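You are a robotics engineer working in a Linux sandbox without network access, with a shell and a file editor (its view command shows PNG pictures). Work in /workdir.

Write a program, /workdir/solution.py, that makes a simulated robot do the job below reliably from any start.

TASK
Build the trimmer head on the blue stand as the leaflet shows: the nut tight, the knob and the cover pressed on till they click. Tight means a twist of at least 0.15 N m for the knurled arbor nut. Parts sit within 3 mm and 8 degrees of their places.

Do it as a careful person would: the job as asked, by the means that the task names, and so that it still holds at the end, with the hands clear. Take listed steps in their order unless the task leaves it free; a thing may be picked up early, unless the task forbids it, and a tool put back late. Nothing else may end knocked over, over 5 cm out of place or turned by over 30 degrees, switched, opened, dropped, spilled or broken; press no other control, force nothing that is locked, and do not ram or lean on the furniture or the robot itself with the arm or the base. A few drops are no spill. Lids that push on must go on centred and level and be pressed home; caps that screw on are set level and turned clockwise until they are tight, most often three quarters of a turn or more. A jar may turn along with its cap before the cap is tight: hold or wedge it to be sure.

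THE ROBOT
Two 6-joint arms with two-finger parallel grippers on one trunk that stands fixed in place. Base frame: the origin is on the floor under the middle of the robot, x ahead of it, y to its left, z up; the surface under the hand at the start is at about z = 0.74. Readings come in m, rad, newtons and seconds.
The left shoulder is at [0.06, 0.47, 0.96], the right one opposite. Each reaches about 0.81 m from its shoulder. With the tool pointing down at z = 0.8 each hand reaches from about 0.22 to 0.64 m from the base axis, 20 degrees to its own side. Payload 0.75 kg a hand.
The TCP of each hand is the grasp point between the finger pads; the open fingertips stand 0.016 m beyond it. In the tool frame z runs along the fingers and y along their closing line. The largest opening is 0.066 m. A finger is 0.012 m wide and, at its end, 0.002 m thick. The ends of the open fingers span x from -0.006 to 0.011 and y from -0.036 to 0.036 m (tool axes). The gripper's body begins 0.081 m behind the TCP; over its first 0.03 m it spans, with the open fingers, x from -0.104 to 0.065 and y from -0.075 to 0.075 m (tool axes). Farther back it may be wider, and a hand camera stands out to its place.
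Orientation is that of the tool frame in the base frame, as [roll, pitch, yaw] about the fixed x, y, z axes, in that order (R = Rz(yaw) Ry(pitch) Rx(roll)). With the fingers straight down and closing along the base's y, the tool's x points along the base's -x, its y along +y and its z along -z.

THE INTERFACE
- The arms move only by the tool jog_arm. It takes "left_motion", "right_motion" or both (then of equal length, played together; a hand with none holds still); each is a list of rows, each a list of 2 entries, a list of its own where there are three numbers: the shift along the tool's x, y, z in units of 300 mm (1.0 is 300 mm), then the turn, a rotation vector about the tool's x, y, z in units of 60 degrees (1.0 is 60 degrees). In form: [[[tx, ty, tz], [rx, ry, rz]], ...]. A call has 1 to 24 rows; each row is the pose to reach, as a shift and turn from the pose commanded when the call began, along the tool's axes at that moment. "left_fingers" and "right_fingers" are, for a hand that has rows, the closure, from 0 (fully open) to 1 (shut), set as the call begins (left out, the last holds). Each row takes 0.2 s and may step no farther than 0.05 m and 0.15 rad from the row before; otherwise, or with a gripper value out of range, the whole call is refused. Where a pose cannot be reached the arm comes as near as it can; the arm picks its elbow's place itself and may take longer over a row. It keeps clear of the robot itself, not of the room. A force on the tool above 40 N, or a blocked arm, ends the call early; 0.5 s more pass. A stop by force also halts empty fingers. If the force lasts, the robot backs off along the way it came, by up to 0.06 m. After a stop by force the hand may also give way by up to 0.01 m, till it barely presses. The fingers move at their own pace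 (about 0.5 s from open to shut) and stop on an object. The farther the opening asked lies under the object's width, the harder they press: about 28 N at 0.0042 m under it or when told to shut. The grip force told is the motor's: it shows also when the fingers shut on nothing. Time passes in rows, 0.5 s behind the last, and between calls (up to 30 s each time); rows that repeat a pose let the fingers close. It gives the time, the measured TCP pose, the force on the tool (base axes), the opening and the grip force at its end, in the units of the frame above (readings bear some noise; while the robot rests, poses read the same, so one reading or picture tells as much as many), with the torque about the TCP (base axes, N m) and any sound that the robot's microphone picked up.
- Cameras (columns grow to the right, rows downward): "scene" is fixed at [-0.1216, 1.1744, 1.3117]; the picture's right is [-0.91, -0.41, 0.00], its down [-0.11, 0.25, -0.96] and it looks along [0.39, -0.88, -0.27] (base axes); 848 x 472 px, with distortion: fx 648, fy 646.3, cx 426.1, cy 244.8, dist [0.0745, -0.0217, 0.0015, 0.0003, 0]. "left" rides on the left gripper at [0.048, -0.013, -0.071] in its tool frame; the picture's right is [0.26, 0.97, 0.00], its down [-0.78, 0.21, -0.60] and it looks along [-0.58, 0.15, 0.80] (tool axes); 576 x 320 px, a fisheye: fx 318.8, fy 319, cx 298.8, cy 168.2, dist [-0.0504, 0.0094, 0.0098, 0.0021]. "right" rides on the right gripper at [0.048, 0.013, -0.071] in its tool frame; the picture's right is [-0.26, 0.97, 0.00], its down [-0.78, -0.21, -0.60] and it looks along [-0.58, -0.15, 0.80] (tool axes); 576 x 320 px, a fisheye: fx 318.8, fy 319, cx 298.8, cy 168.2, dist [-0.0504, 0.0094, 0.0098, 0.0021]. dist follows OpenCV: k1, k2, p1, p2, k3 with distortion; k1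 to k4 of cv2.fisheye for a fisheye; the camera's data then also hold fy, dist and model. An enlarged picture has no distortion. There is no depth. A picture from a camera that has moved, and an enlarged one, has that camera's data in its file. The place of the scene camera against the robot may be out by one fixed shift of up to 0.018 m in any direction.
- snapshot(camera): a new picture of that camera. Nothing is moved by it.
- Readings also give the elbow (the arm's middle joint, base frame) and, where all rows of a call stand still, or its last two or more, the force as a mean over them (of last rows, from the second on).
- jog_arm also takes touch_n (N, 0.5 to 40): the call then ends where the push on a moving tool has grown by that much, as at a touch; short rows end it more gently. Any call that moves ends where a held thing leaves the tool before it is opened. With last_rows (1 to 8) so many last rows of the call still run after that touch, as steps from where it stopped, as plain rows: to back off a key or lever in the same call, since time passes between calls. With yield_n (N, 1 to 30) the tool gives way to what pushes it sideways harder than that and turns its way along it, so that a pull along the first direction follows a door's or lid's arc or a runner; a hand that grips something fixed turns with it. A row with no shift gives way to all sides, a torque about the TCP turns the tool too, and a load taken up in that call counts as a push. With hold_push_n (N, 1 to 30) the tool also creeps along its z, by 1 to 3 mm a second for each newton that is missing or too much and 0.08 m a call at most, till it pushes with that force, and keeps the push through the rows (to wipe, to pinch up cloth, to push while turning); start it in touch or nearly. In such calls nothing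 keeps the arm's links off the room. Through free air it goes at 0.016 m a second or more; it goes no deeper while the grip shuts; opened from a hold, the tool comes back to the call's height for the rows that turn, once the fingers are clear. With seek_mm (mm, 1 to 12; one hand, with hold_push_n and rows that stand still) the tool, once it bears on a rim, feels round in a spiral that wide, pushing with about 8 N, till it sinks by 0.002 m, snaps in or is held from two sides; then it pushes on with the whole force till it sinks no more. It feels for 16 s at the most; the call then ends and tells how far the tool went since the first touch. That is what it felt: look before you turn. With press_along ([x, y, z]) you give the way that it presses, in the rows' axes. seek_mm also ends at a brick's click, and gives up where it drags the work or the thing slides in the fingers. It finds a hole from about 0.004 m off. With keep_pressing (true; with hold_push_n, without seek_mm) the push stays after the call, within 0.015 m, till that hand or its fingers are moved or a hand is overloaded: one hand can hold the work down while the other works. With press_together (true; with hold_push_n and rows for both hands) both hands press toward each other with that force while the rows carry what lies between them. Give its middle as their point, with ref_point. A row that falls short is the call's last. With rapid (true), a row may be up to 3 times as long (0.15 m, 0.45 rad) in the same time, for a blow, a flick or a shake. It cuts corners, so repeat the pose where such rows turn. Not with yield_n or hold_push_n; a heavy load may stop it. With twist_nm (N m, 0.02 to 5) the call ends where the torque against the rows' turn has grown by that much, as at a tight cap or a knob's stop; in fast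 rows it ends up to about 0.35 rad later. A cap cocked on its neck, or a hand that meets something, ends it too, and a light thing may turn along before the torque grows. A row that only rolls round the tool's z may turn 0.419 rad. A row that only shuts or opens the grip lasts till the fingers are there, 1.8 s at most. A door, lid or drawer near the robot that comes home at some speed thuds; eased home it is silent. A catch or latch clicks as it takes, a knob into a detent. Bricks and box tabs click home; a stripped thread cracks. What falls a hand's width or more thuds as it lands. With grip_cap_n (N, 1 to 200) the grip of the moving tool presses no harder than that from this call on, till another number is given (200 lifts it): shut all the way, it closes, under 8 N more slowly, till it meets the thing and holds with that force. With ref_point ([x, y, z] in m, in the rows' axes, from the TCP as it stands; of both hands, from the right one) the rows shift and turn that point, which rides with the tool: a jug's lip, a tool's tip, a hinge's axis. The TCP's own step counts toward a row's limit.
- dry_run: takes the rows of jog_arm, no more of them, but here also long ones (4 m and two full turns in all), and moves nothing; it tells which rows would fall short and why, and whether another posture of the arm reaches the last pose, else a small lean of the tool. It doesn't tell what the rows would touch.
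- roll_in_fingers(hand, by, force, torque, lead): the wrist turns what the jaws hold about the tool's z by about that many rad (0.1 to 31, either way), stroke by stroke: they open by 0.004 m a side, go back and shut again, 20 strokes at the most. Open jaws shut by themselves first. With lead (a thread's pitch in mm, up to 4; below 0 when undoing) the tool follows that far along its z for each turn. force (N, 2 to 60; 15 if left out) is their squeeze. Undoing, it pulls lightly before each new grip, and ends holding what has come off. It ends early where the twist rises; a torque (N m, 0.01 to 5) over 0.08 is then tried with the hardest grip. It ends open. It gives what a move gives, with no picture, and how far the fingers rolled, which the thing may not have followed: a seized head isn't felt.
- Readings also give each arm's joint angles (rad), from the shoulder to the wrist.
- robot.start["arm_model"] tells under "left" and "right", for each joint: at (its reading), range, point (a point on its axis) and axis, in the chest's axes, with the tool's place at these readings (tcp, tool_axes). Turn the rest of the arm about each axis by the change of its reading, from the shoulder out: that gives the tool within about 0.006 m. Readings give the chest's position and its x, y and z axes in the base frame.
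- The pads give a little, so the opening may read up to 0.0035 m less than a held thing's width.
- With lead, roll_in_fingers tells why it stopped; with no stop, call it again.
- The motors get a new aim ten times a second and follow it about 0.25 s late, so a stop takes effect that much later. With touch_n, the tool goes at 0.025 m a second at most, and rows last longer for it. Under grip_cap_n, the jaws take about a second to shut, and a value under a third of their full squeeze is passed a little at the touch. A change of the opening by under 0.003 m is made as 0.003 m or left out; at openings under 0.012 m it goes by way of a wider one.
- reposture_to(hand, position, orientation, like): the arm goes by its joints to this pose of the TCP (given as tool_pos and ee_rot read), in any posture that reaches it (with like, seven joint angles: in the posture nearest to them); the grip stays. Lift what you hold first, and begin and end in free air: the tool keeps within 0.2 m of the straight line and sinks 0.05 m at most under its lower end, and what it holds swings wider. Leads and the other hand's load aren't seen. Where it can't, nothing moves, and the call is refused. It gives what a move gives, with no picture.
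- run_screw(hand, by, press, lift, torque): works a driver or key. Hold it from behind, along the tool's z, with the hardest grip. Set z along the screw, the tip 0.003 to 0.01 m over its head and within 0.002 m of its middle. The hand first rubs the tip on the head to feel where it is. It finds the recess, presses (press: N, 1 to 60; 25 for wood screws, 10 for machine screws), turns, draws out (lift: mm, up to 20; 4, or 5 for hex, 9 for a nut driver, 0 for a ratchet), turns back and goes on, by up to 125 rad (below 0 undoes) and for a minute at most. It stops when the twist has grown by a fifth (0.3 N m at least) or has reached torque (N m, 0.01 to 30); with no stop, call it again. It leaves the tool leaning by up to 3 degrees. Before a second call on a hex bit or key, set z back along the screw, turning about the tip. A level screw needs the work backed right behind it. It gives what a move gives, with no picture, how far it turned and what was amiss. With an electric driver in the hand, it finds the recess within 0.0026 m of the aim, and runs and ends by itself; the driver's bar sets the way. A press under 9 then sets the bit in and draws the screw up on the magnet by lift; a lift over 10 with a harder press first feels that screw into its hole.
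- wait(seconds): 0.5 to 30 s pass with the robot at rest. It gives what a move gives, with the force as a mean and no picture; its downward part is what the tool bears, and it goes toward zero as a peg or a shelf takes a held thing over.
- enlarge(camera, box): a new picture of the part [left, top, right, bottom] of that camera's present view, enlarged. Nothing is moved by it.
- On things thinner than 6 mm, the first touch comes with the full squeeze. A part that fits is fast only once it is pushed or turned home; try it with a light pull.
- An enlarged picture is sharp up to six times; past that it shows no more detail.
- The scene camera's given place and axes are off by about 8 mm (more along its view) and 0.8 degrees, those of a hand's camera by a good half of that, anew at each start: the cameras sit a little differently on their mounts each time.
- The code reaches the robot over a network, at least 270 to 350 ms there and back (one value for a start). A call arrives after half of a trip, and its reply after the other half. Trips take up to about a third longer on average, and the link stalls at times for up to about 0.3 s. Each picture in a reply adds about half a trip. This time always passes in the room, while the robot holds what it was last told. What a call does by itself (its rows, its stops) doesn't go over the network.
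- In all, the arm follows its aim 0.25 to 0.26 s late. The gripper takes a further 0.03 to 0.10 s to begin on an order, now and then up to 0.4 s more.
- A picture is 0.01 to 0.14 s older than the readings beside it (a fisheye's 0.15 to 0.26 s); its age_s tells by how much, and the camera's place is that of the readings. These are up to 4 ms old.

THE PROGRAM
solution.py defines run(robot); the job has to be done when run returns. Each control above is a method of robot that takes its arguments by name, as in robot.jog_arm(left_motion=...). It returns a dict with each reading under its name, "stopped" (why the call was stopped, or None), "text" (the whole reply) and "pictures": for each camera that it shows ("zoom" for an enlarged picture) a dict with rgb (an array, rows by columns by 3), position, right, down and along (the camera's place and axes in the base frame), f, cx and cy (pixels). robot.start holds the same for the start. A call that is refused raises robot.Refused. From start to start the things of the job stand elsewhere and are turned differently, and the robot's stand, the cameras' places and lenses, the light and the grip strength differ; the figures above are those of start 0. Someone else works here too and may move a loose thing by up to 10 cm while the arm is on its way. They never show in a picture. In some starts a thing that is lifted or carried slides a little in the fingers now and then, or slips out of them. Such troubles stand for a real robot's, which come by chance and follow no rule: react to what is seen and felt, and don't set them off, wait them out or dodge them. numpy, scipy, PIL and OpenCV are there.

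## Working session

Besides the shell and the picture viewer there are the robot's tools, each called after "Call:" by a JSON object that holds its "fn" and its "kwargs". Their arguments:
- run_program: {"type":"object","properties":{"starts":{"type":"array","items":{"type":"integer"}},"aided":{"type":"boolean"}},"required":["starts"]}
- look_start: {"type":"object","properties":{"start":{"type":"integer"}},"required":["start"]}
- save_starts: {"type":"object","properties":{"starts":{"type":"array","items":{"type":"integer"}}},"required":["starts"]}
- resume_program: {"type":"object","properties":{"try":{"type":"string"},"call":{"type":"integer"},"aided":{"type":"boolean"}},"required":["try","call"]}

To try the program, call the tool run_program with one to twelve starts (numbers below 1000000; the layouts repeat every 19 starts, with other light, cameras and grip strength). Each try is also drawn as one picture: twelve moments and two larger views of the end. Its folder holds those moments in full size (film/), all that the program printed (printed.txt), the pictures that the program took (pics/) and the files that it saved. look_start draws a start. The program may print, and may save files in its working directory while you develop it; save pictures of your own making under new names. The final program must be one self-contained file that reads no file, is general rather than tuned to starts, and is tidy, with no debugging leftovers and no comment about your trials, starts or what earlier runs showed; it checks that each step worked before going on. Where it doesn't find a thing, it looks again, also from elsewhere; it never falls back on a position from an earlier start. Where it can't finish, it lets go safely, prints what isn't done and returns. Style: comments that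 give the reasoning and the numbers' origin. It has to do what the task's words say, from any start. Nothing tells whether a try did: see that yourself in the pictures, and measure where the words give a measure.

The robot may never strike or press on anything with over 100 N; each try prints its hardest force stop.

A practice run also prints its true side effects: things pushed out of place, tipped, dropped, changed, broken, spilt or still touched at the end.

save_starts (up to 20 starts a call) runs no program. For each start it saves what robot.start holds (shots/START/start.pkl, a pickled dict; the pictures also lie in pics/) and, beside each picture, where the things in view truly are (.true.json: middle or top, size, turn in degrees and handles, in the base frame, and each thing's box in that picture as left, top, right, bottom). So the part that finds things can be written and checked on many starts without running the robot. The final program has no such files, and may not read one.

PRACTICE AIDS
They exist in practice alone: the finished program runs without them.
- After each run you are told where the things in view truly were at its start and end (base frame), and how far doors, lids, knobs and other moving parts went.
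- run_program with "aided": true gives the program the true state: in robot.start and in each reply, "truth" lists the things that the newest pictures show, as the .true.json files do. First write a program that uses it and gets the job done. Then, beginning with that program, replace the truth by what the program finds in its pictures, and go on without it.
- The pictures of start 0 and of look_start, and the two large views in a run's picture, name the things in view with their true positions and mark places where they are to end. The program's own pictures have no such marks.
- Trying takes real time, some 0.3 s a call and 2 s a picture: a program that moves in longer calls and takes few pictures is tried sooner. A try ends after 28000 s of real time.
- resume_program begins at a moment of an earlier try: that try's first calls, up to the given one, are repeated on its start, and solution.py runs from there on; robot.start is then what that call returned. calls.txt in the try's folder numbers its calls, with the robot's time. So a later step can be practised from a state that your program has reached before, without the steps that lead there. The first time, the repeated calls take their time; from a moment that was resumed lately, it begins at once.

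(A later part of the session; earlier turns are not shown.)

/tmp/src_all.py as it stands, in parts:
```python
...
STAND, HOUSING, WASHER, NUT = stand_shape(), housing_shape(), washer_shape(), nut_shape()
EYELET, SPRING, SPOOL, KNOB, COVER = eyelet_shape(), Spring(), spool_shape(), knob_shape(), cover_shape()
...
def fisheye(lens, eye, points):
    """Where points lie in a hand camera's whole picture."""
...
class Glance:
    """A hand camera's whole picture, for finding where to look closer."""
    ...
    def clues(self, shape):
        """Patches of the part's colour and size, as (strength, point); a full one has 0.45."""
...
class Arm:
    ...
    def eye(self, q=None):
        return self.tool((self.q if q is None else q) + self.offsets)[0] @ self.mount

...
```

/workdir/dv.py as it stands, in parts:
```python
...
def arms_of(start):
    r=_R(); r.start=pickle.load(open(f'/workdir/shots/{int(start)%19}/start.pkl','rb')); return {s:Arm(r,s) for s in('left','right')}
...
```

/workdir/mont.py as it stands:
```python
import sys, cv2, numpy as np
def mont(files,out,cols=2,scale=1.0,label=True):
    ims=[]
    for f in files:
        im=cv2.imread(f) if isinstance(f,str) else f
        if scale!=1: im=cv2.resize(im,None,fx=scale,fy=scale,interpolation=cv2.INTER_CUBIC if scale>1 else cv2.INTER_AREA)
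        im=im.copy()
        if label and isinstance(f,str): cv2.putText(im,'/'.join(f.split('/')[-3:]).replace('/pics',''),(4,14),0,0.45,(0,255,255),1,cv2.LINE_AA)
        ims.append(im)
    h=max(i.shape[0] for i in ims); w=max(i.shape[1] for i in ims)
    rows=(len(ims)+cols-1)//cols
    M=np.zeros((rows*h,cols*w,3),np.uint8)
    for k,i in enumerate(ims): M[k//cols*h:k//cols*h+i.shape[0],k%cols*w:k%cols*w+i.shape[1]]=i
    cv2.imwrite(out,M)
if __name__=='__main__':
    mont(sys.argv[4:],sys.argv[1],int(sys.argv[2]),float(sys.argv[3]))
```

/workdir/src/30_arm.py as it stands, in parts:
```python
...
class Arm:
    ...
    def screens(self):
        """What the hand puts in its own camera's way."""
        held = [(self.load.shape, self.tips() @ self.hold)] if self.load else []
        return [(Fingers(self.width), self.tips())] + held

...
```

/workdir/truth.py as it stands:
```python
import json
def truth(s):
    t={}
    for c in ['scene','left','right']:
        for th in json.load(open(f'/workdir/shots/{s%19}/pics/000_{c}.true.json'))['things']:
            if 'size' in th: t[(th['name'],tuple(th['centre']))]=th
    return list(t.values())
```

```bash
cd /workdir && cat dev/h.py dev/p.py
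```

```text
# ---- dev harness
import pickle,io,time
np.set_printoptions(precision=1,suppress=True,linewidth=200)
class Spy:
    def __init__(s,robot,n=0): s.r=robot; s.n=n; s.truth={}; s.upd(robot.start)
    def upd(s,r):
        seen={}
        for t in r.get('truth') or []: seen.setdefault(t['name'].split()[-1],[]).append(t)
        for k,v in seen.items():
            s.truth[k]=v if k!='eyelet' or len(v)==2 else v+[t for t in s.truth.get(k,[]) if norm(np.array(t['centre'])-v[0]['centre'])>.005][:1]
    def __getattr__(s,n):
        f=getattr(s.r,n)
        if n in('start','Refused'): return f
        def g(*a,**k):
            r=f(*a,**k); s.n+=1; s.upd(r); return r
        return g
    def T(s,shape,i=0):
        t=s.truth[shape.name][i]; return shift(*t['centre'])@spin(t['yaw']*DEG)@shift(z=-shape.height/2)
def save(tag,spy,obj):
    G=globals()
    class P(pickle.Pickler):
        def persistent_id(p,o):
            if isinstance(o,Spy): return 'spy'
            if isinstance(o,type) and G.get(o.__name__) is o and o.__module__==Spy.__module__: return o.__name__
            if isinstance(o,Shape) and G.get(o.name.upper()) is o: return o.name.upper()
    f=open(f'ck_{tag}.pkl','wb'); P(f).dump((spy.n,spy.truth,obj)); f.close(); print('checkpoint',tag,'call',spy.n)
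def load(path,spy):
    G=globals()
    class U(pickle.Unpickler):
        def persistent_load(u,k): return spy if k=='spy' else G[k]
    spy.n,spy.truth,obj=U(open('/workdir/runs/'+path,'rb')).load(); return obj
NS=[0]
def overlay(tag,v,items):
    im=v.rgb[:,:,::-1].copy()
    for it in items:
        sh,T=it[:2]; P,D=seen_edges(v,sh,T,it[2] if len(it)>2 else ())
        if not len(P): continue
        uv,n=outline(v,T,P,D); o,c=v.crossings(uv,n,3); ok=(c*np.exp(-.5*(o/1.3)**2)).max(1)>.4
        for p,k in zip(uv,ok): cv2.circle(im,tuple(np.round(p*8).astype(int)),10,(0,255,0) if k else (0,0,255),-1,cv2.LINE_AA,3)
    NS[0]+=1; cv2.putText(im,f'{NS[0]} {tag}',(4,18),0,.6,(0,0,0),3,cv2.LINE_AA); cv2.putText(im,f'{NS[0]} {tag}',(4,18),0,.6,(0,255,255),1,cv2.LINE_AA)
    cv2.imwrite(f'o_{NS[0]:03d}.jpg',im,[1,90])
def mm(d): return np.r_[d[:3]*1e3,d[3:]/DEG]
def aided_calibration(spy):
    arms=[Arm(spy,s) for s in('left','right')]
    for a in arms: a.sync(a.need(a.parked()))
    S=[];F={};stay=0;last=None
    for a in arms:
        sg=np.sign(a.shoulder[1])
        a.travel(pose(hand_down(-sg*.35,.2),[.33,.13*sg,1.03])); a.zoom((288,90),230)
        f=fit_fingers(a); F[a]=f.T
        for turn,lean,d in((0,0,.24),(-1.1,0,.2),(-.6,.35,.22),(0,-.25,.19),(.6,.35,.22),(1.1,0,.2)):
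            T=spy.T(STAND)
            a.travel(a.gaze(T[:3,3]+.02*UP,d,turn,lean,.3)); v=a.look(T[:3,3]+.02*UP,.09)
            T=spy.T(STAND)
            if last is not None and norm(T[:3,3]-last)>.002: stay+=1
            last=T[:3,3]; ray=unit(T[:3,3]-v.eye[:3,3])
            f=search(v,STAND,[shift(*ray*z)@T for z in np.arange(-.02,.021,.005)],.04,firmness(.02,.08,.08),[(Fingers(a.width),a.tips())])
            if f.score>.55: S.append((a,a.q,inv(v.eye)@f.T,stay)); m=calibrate(S,F)
        a.travel(a.parked()); a.zoom((288,90),280)
    print('calib',m*1e3)
    return arms
def see(a,shape,T,radius=.012,prior=None,screens=(),tag='',fingers=True,turns=1):
    v=a.look(shape.middle(T),shape.extent+radius+.004)
    sc=[(Fingers(a.width),a.tips())]*fingers+list(screens)
    if prior is None: prior=firmness(.01,.03,.2 if shape.fold else 1e-3,T[:3,2])
    f=search(v,shape,[T@spin(k*2*np.pi/turns) for k in range(turns)],radius,prior,sc)
    overlay(f'{shape.name} {tag} {f.score:.2f}',v,[(shape,f.T,sc)]); print(f'  see {NS[0]} {shape.name} {tag} {f.score:.2f} n{f.count} d',mm(gap(T,f.T)))
    return f
def tell(a,tag=''):
    r=a.reply; print(f'  [{a.robot.n}] {tag} tip',a.tips()[:3,3]*1e3,'lead',(a.tool(a.aim)[0][:3,3]-a.tool(a.q)[0][:3,3])*1e3,'F',a.force,'M',(a.moment*100).round(),'w %.1f'%(a.width*1e3),r[a.side+'_finger_force'],r['stopped'] or '',r.get('sound') or '')

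def grasp_pose(phi,lean,c,depth):
    R=hand_down(phi,lean); return pose(R,np.array(c)*MM+R[:,2]*depth*MM)
def pick(a,shape,i,Gf,opening,cap=200):
    spy=a.robot
    for _ in range(3):
        T=spy.T(shape,i)
        a.travel(a.gaze(shape.middle(T),.2)); T=see(a,shape,T,.012,turns=8 if shape is SPRING else 1).T
        G=Gf(T); a.grip(opening)
        a.travel(shift(z=.045)@T@G); f=see(a,shape,T,.004,firmness(.002,.02,.1 if shape.fold else 1e-3)); T=f.T
        if f.score>.4: break
    a.line_to(shift(z=.008)@T@G); a.line_up(T@G,play=.7*MM,tries=3); a.line_to(T@G); print('  grasp miss',mm(gap(T@G,a.tips())))
    a.grip(0,grip_cap_n=cap); tell(a,'grip')
    H=inv(a.tips())@T; H[1,3]=inv(G)[1,3]
    a.line_to(shift(z=.05)@a.tips()); tell(a,'up')
    f=see(a,shape,a.tips()@H,.003,firmness(.002,.05,.1 if shape.fold else 1e-3),tag='held')
    return inv(a.tips())@f.T
def st(spy,*names):
    for n in names: print('  truth',n,[[t[k] for k in('centre','yaw','tilt')] for t in spy.truth[n]])
def level(T): return shift(*T[:3,3])@spin(heading(T[:,0]))
def place(a,shape,H,seat,entry,built,step=.003,point=(0,0,0),extra=.003,off=(0,0)):
    spy=a.robot; B=spy.T(STAND)
    def goal(B):
        S=B@seat; opts=[S@spin(k*2*np.pi/(shape.fold if shape.fold>1 else 72))@inv(H) for k in range(shape.fold if shape.fold>1 else 72)]
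        return shift(*off)@min(opts,key=lambda T:abs(a.twist(T))*.01+a.stretch(T))
    T=goal(B); back=T[:3,0]*[1,1,0]
    a.travel(shift(*(unit(back)*.05+UP*(entry+.04)))@T)
    sc=lambda B:[(shape,a.tips()@H)]+[(s,B@t) for s,t in built]
    B=level(see(a,STAND,B,.01,firmness(.005,.003,.1),sc(B),'seat').T); T=goal(B)
    a.line_to(shift(z=entry+.04)@T); a.line_to(shift(z=entry+.005)@T)
    B=level(see(a,STAND,B,.002,firmness(.0005,.003,.005),sc(B),'hover').T)
    H=inv(a.tips())@see(a,shape,a.tips()@H,.002,firmness(.001,.02,.02 if shape.fold else 1e-3),tag='held').T; T=goal(B)
    p=apply(H,np.array(point)*MM)
    err=lambda:mm(gap(T@shift(*p),a.tips()@shift(*p)))
    print('  hover',err()); n=spy.n; a.line_up(shift(z=entry)@T,p,tries=6); print('  lined',err(),spy.n-n)
    for z in np.arange(entry-step,-extra-step,-step):
        a.line_to(shift(z=z)@T,learn=False); print('  z %.1f'%(z*1e3),err(),a.force,a.reply.get('sound') or '')
        if a.force[2]>7: break
    return T,H,err
def round_grasp(a,c,depth,lean=0,turn=0):
    return lambda T:grasp_pose(a.bearing(T[:3,3])-heading(T[:,0])+turn,lean,(0,0,c),depth)
def extra_text(r):
    return [l for l in r['text'].split('\n') if not l.startswith(('left_','right_','chest','truth'))]
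def feed(a,T,p,depth,sway,turns=1):
    """lower by depth with circling wrist"""
    now=a.tips()@shift(*p); goal=T@shift(*p)
    z=now[2,3]-goal[2,3]
    # big joints: pure vertical step from where they are
    q=a.need(shift(z=-depth)@a.tips()); q[0]=a.q[0]
    J=a.tool(q+a.offsets); tip=a.tips(q)@shift(*p); Jp=J[1][:3]+np.cross(J[1][3:].T,tip[:3,3]-J[0][:3,3]).T
    q[[3,4]]+=np.linalg.solve(Jp[:2,[3,4]],goal[:2,3]-tip[:2,3])
    q[5]+=gap(a.tips(q),T)[3:]@J[1][3:,5]
    mid,half=a.dead_band(q); way=np.clip((q-a.q)/.002,-1,1)*[0,1,1,0,0,1]
    end=q+mid+way*half; n=6*turns+2; rows=[]
    for k in range(1,n+1):
        r=sway/WRIST_TO_TIP*min(1,np.sin(np.pi*k/n)*1.3); an=k*np.pi/3
        rows.append(a.aim+(end-a.aim)*min(1,k/4)+np.array([0,0,0,r*np.cos(an),r*np.sin(an),0]))
    a.play(rows)
import contextlib
def quiet(): return contextlib.redirect_stdout(io.StringIO())
def place2(a,shape,H,S,entry,point=(0,0,0),short=.001):
    spy=a.robot; n=shape.fold if shape.fold>1 else 72
    T=min([S@spin(k*2*np.pi/n)@inv(H) for k in range(n)],key=lambda T:abs(a.twist(T))*.01+a.stretch(T))
    p=apply(H,np.array(point)*MM); err=lambda:T[:3,:3].T@(gap(T@shift(*p),a.tips()@shift(*p))[:3]*[1e3,1e3,0])+UP*gap(T@shift(*p),a.tips()@shift(*p))[2]*1e3
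    a.travel(shift(z=entry+.004)@T); s=f'  {shape.name} stretch {a.stretch(T):.3f} %s'%err(); sway=.0012; turns=1; stuck=0
    for k in range(25):
        z=err()[2]; feed(a,T,p,.0028 if z>entry*1e3-6 or z<9 else .005,sway,turns); e=err()
        if z-e[2]<1: sway=min(sway+.001,.004); turns=3; stuck+=1
        else: turns=1; sway=.0012
        s+=' | %s %.1f'%(e,a.force[2])
        if e[2]<short*1e3 or stuck>3: break
    print(s); return T
def spot(a,shape,i=0,screens=()):
    T=a.robot.T(shape,i); a.travel(a.gaze(shape.middle(T),.17,off=.25)); return level(see(a,shape,T,.012,firmness(.005,.003,.1),screens).T)
def centred(a,q,xy):
    q=q.copy()
    for _ in range(2):
        J=a.tool(q+a.offsets); tip=a.tips(q); Jp=J[1][:3]+np.cross(J[1][3:].T,tip[:3,3]-J[0][:3,3]).T
        q[[3,4]]+=np.linalg.solve(Jp[:2,[3,4]],xy[:2]-tip[:2,3])
    return q
def screw(a,B,lookat):
    spy=a.robot; cw=np.sign(a.tool(a.q)[1][3:,5]@a.tips()[:3,2]); z=.047; tight=0
    def roll(to,dz,**k):
        d=to-a.q[5]; n=int(abs(d)/.42)+1; rate=-a.tool(a.q)[1][2,1]; mid,half=a.dead_band(a.q); e=np.eye(6)
        rows=[centred(a,a.q+(e[5]*d+e[1]*dz/rate)*j/n,B[:3,3])+mid+e[1]*half[1]*(dz>0) for j in range(1,n+1)]
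        a.play(rows+rows[-1:],rapid=True,**k)
    for s in range(11):
        a.grip(.028); dz=a.tips()[2,3]-B[2,3]-z-.003; roll(-2.8*cw,dz if dz>.001 else 0)
        r0=apply(inv(a.tips()),B[:3,3]+z*UP)*1e3
        a.grip(0); roll(2.8*cw,0); z=max(z-.00133,.038)
        print('  stroke',r0,apply(inv(a.tips()),B[:3,3]+z*UP)*1e3,a.moment*100,'%.1f lead %.3f'%(a.width*1e3,a.aim[5]-a.q[5]),a.reply['stopped'] or '',a.reply['time_s'])
        if s>5: lookat(z)
        tight+=a.moment[2]>.17
        if tight>1 or a.width<.01: break
    a.grip(.028)
def push(a,steps,d=.004):
    T=a.tips()
    for k in range(1,steps+1):
        a.line_to(shift(z=-d*k)@T,learn=False); print('   push',(a.tips()[:3,3]-T[:3,3])*1e3,a.force,'%.1f'%(a.width*1e3),extra_text(a.reply)[2:])
        if a.force[2]>27 or a.reply['stopped'] or 'click' in a.reply['text']: break
```

```bash
cd /workdir && cat maps.py | head -60; ls v | head -80; python3 -c "
from truth import truth
for t in truth(0): print(t)
"; cat dev/c4.py
```

```text
from dv import *
ims=[]
for s in range(19):
    k=330; im=np.full((290,400,3),255,np.uint8)
    f=lambda p:(int(200-p[1]*k),int(290-(p[0]-.02)*k))
    for sg in(1,-1):
        cv2.circle(im,f((.06,.47*sg)),int(.57*k),(200,200,255),1); cv2.circle(im,f((.06,.47*sg)),int(.68*k),(230,230,230),1); cv2.circle(im,f((.06,.47*sg)),6,(0,0,0),-1)
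    T=sorted(truth(s),key=lambda t:-t['size'][0]*t['size'][1])
    for t in T:
        n=t['name'].split()[-1]; c=t['centre']
        col=dict(board=(170,220,170),stand=(220,100,0),housing=(120,120,120),washer=(200,0,200),nut=(0,160,220),eyelet=(0,0,255),spring=(0,0,0),spool=(60,60,60),knob=(150,50,120),cover=(200,120,200)).get(n,(100,200,200))
        if n in('board','eyelet') or n not in 'stand housing washer nut spring spool knob cover':
            P=[np.array(c[:2])+rot(UP*t['yaw']*DEG)[:2,:2]@(np.array(t['size'][:2])*[a,b]/2) for a,b in((1,1),(1,-1),(-1,-1),(-1,1))]
            cv2.fillPoly(im,[np.array([f(p) for p in P])],col)
        else: cv2.circle(im,f(c),int(t['size'][0]/2*k),col,-1)
        if n in('stand','housing'):
            d=flat(t['yaw']*DEG)[:2]*.05; cv2.line(im,f(c[:2]-d),f(c[:2]+d),(255,255,255))
    cv2.putText(im,str(s),(4,16),0,.6,(0,0,0),1); cv2.rectangle(im,(0,0),(399,289),(0,0,0)); ims.append(im)
mont(ims,'v/a.png',4)
print({t['name'] for s in range(19) for t in truth(s)})
a.png
b.png
{'name': 'arbor stand', 'centre': [0.446, 0.033, 0.766], 'size': [0.132, 0.129, 0.052], 'yaw': -2.0, 'tilt': 0, 'foot_top_z': [0.74, 0.791], 'box': [365, 67, 458, 162]}
{'name': 'head housing', 'centre': [0.525, 0.275, 0.77], 'size': [0.095, 0.096, 0.042], 'yaw': -133.0, 'tilt': 0, 'foot_top_z': [0.749, 0.791], 'box': [542, 117, 555, 124]}
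{'name': 'line eyelet', 'centre': [0.324, 0.24, 0.745], 'size': [0.01, 0.018, 0.02], 'yaw': 158.0, 'tilt': 90, 'foot_top_z': [0.74, 0.75], 'box': [527, 11, 550, 36]}
{'name': 'line eyelet', 'centre': [0.327, 0.016, 0.75], 'size': [0.01, 0.018, 0.02], 'yaw': -173.0, 'tilt': 0, 'foot_top_z': [0.74, 0.76], 'box': [382, 26, 402, 43]}
{'name': 'clamp washer', 'centre': [0.43, 0.35, 0.758], 'size': [0.032, 0.032, 0.003], 'yaw': -114.0, 'tilt': 0, 'foot_top_z': [0.757, 0.76], 'box': [578, 79, 596, 103]}
{'name': 'bump spring', 'centre': [0.346, -0.144, 0.763], 'size': [0.027, 0.027, 0.028], 'yaw': 82.0, 'tilt': 0, 'foot_top_z': [0.749, 0.777], 'box': [253, 62, 278, 90]}
{'name': 'wound line spool', 'centre': [0.445, -0.172, 0.774], 'size': [0.076, 0.076, 0.05], 'yaw': 46.0, 'tilt': 0, 'foot_top_z': [0.749, 0.799], 'box': [238, 116, 295, 171]}
{'name': 'knurled arbor nut', 'centre': [0.449, 0.172, 0.757], 'size': [0.02, 0.02, 0.016], 'yaw': -102.0, 'tilt': 0, 'foot_top_z': [0.749, 0.765], 'box': [495, 102, 511, 113]}
{'name': 'bump knob', 'centre': [0.287, -0.103, 0.757], 'size': [0.04, 0.04, 0.022], 'yaw': -65.0, 'tilt': 20, 'foot_top_z': [0.737, 0.777], 'box': [268, 5, 305, 39]}
{'name': 'head cover', 'centre': [0.413, -0.292, 0.761], 'size': [0.098, 0.098, 0.024], 'yaw': -100.0, 'tilt': 0, 'foot_top_z': [0.749, 0.773], 'box': [155, 108, 217, 166]}
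{'name': 'housing board', 'centre': [0.458, 0.272, 0.748], 'size': [0.22, 0.18, 0.017], 'yaw': -114.0, 'tilt': 0, 'foot_top_z': [0.74, 0.757], 'box': [476, 17, 610, 131]}
{'name': 'spool board', 'centre': [0.376, -0.194, 0.744], 'size': [0.22, 0.18, 0.009], 'yaw': -97.0, 'tilt': 0, 'foot_top_z': [0.74, 0.749], 'box': [145, 25, 326, 159]}
import pickle
np.set_printoptions(precision=1,suppress=True,linewidth=200)
def run(robot):
    data=[]; truth={}
    def upd(r):
        seen={}
        for t in r.get('truth') or []: seen.setdefault(t['name'],[]).append(t)
        for k,v in seen.items():
            truth[k]=v if k!='line eyelet' or len(v)==2 else v+[t for t in truth.get(k,[]) if norm(np.array(t['centre'])-v[0]['centre'])>.005][:1]
    upd(robot.start)
    class Spy:
        def __getattr__(s,n): return getattr(robot,n)
        def enlarge(s,**k):
            r=robot.enlarge(**k); upd(r); return r
    arms=[Arm(Spy(),s) for s in('left','right')]
    def keep(tag,a,v): data.append(dict(tag=tag,side=a.side,q=a.q,w=a.width,truth=dict(truth),pic=dict(rgb=cv2.imencode('.jpg',v.rgb,[1,96])[1],f=v.f,cx=v.centre[0],cy=v.centre[1]))); return v
    for a in arms: a.sync(a.need(a.parked()))
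    S=[];log=[];F={};stay=0;last=None
    for a in arms:
        sg=np.sign(a.shoulder[1])
        a.travel(pose(hand_down(-sg*.35,.2),[.33,.13*sg,1.03])); keep('first',a,a.zoom((288,90),230))
        f=fit_fingers(a); F[a]=f.T
        for turn,lean,d in((0,0,.24),(-1.1,0,.2),(-.6,.35,.22),(0,-.25,.19),(.6,.35,.22),(1.1,0,.2)):
            t=truth['arbor stand'][0]; T=shift(*t['centre'][:2],TABLE)@spin(t['yaw']*DEG)
            a.travel(a.gaze(T[:3,3]+.02*UP,d,turn,lean,.3)); v=keep('stand',a,a.look(T[:3,3]+.02*UP,.09))
            t=truth['arbor stand'][0]; T=shift(*t['centre'][:2],TABLE)@spin(t['yaw']*DEG)
            if last is not None and norm(T[:3,3]-last)>.002: stay+=1
            last=T[:3,3]; ray=unit(T[:3,3]-v.eye[:3,3])
            f=search(v,STAND,[shift(*ray*z)@T for z in np.arange(-.02,.021,.005)],.04,firmness(.02,.08,.08),[(Fingers(a.width),a.tips())])
            if f.score>.55: S.append((a,a.q,inv(v.eye)@f.T,stay)); m=calibrate(S,F)
            if turn==0 and lean==0: keep('survey',a,a.zoom((288,60),200))
            log.append((a.side,a.q,inv(v.eye)@f.T,stay,f.score))
        done=set()
        for turn in -.6,.6:
            c=np.array(truth['housing board' if sg>0 else 'spool board'][0]['centre'])
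            a.travel(a.gaze(c,.33,turn,0,.15)); v=keep('survey',a,a.zoom((288,30),200))
            for k,ts in list(truth.items()):
                for i,t in enumerate(ts):
                    if 'size' not in t or max(t['size'])>.11 or (k,tuple(t['centre'])) in done: continue
                    c=np.array(t['centre']); u=a.pixel(c)
                    if 90<u[0]<486 and -15<u[1]<110: done.add((k,tuple(t['centre']))); keep((k,t),a,a.look(c,max(t['size'])*.7+.015))
        for k,ts in list(truth.items()):
            for t in ts:
                if t.get('tilt',0)>3 and max(t.get('size',[1]))<.11 and (k.split()[-1] in'housing nut eyelet washer')==(sg>0):
                    c=np.array(t['centre']); a.travel(a.gaze(c,.2)); keep((k,t),a,a.look(c,max(t['size'])*.7+.015))
        a.travel(a.parked())
    pickle.dump((log,{a.side:F[a] for a in arms}),open('log.pkl','wb'))
    pickle.dump((data,{a.side:(a.offsets,a.mount,a.fingertips) for a in arms}),open('data.pkl','wb'))
```

View /workdir/start0/pics/000_scene.png

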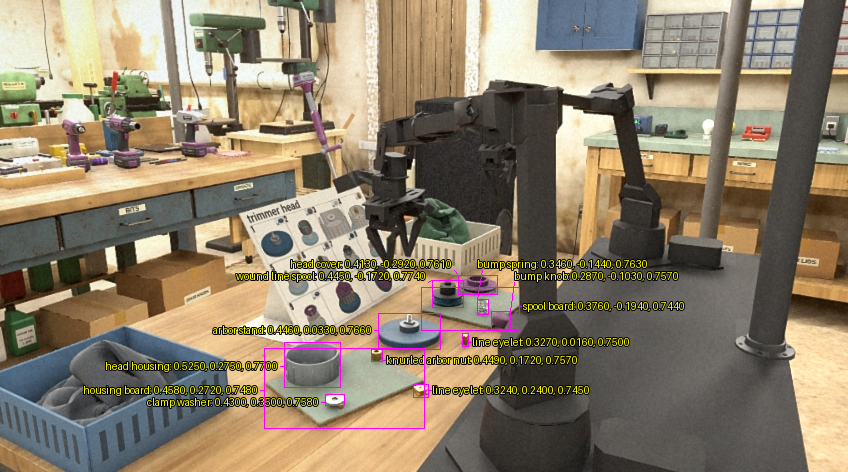

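```bash
cd /workdir && python3 maps.py
```

```text
{'arbor stand', 'head housing', 'trimmer head leaflet', 'small laundry basket', 'spool board', 'housing board', 'clamp washer', 'bump knob', 'head cover', 'knurled arbor nut', 'bump spring', 'wound line spool', 'line eyelet'}
```

View /workdir/v/a.png

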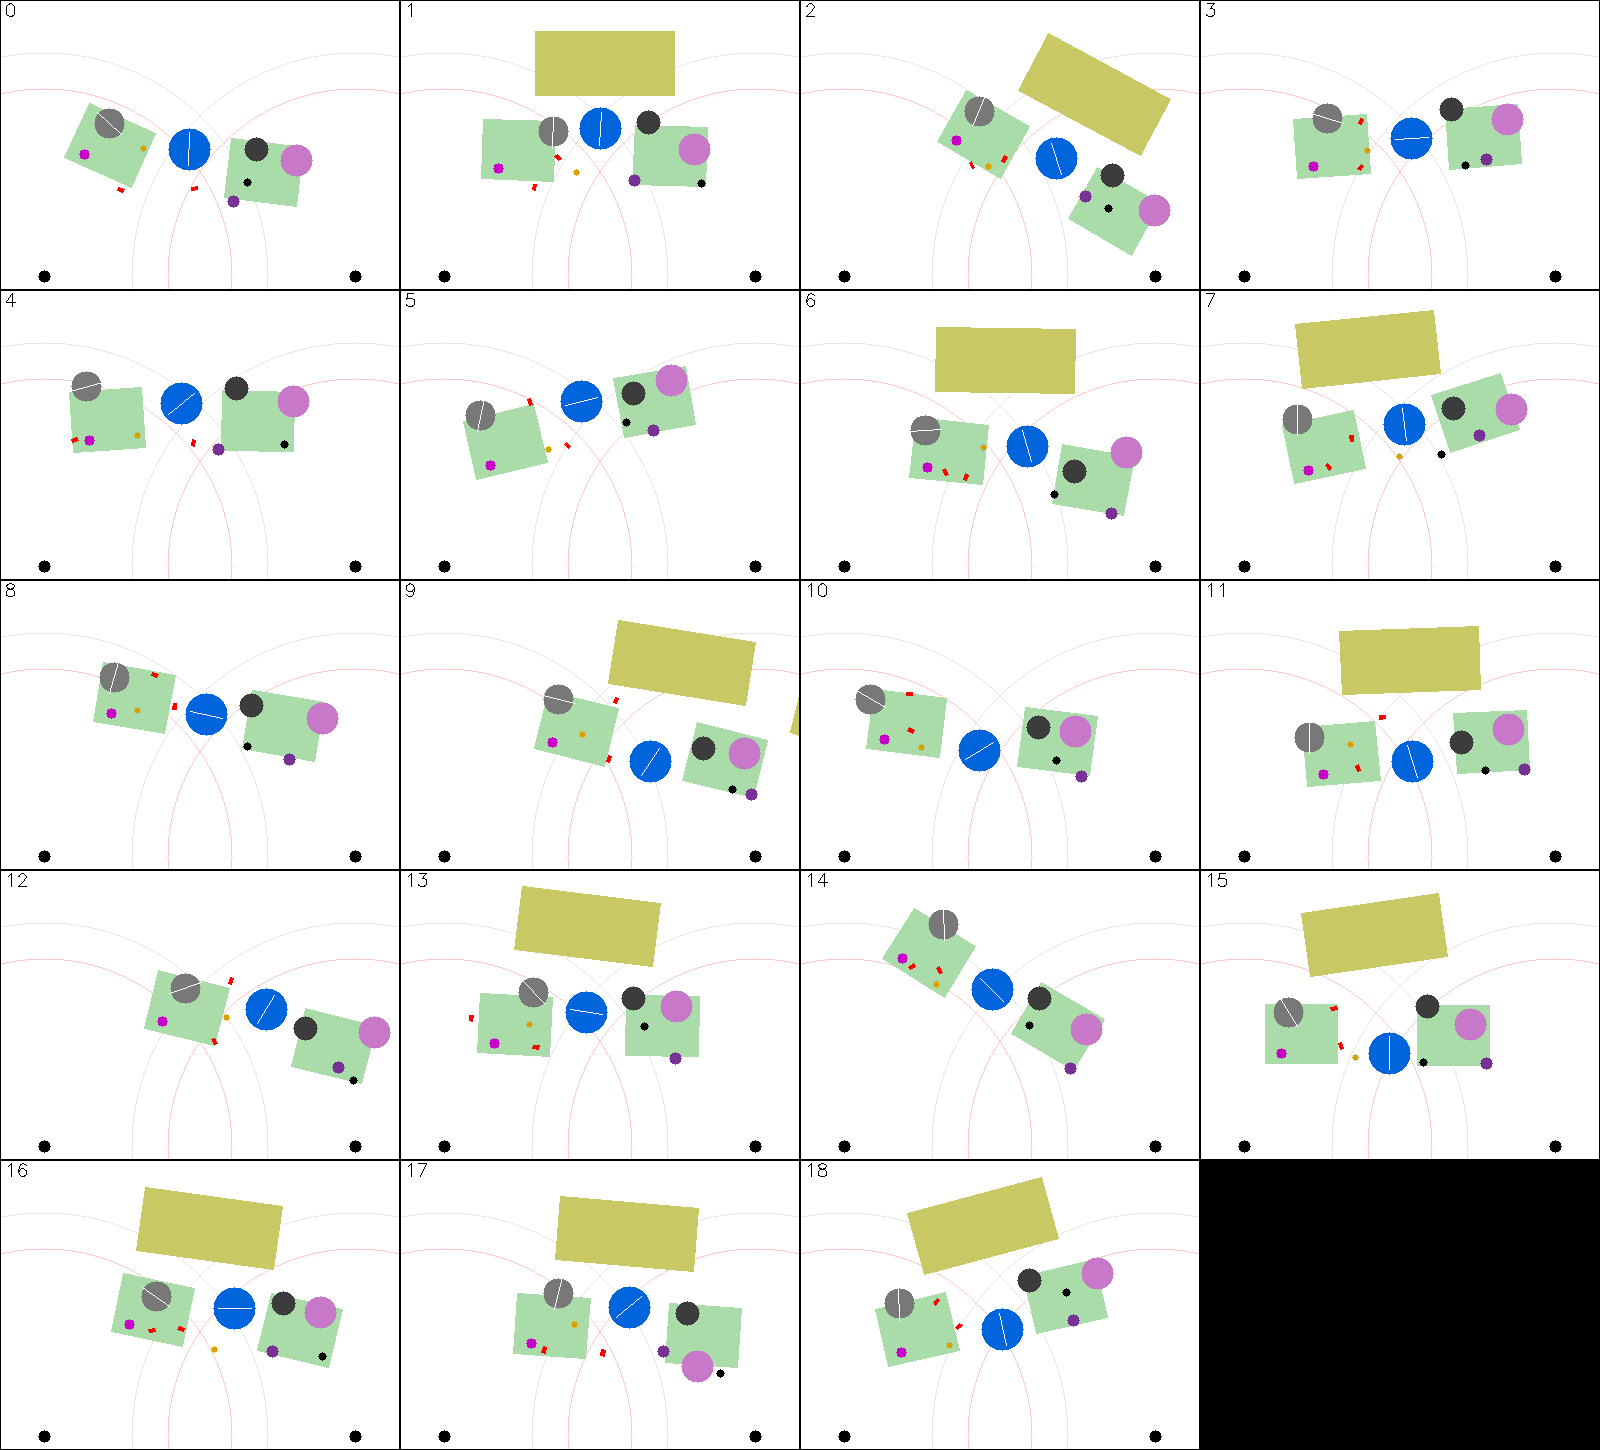

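```bash
cd /workdir && cat > t1.py <<'E'
from dv import *
ims=[]
for s in (0,3,7,12):
    A=arms_of(s)
    for side,a in A.items():
        p=a.lens
        t=time.time(); g=Glance(p,a.eye(),a.screens())
        im=p['rgb'][:,:,::-1].copy(); im[g.free==0]//=2; im[g.free==0]+=np.uint8([60,0,0])
        for sh in (STAND,HOUSING,WASHER,NUT,SPRING,SPOOL,KNOB,COVER):
            for st,pt in sorted(g.clues(sh),key=lambda c:-c[0])[:2]:
                u=fisheye(p,a.eye(),pt).astype(int); cv2.putText(im,f'{sh.name[:3]}{st*100:.0f}',(u[0],u[1]+{WASHER:10,KNOB:10,SPRING:-10}.get(sh,0)),0,.35,(0,0,255),1)
        print(time.time()-t)
        ims.append(im)
print({k:v for k,v in p.items() if k!='rgb'})
mont(ims,'v/a.png',2)
E
python3 t1.py
```

```text
0.39475202560424805
0.34818005561828613
0.36520957946777344
0.3698155879974365
0.3678438663482666
0.3636898994445801
0.3701000213623047
0.37128710746765137
{'position': array([ 0.2805, -0.3761,  1.0608]), 'right': array([ 0.2539,  0.9672, -0.0103]), 'down': array([ 0.7873, -0.2004,  0.5831]), 'along': array([ 0.5618, -0.1562, -0.8124]), 'f': 318.8, 'cx': 298.8, 'cy': 168.2, 'fy': 319.0, 'dist': array([-0.0504,  0.0094,  0.0098,  0.0021]), 'model': 'fisheye', 'age_s': 0.202}
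```

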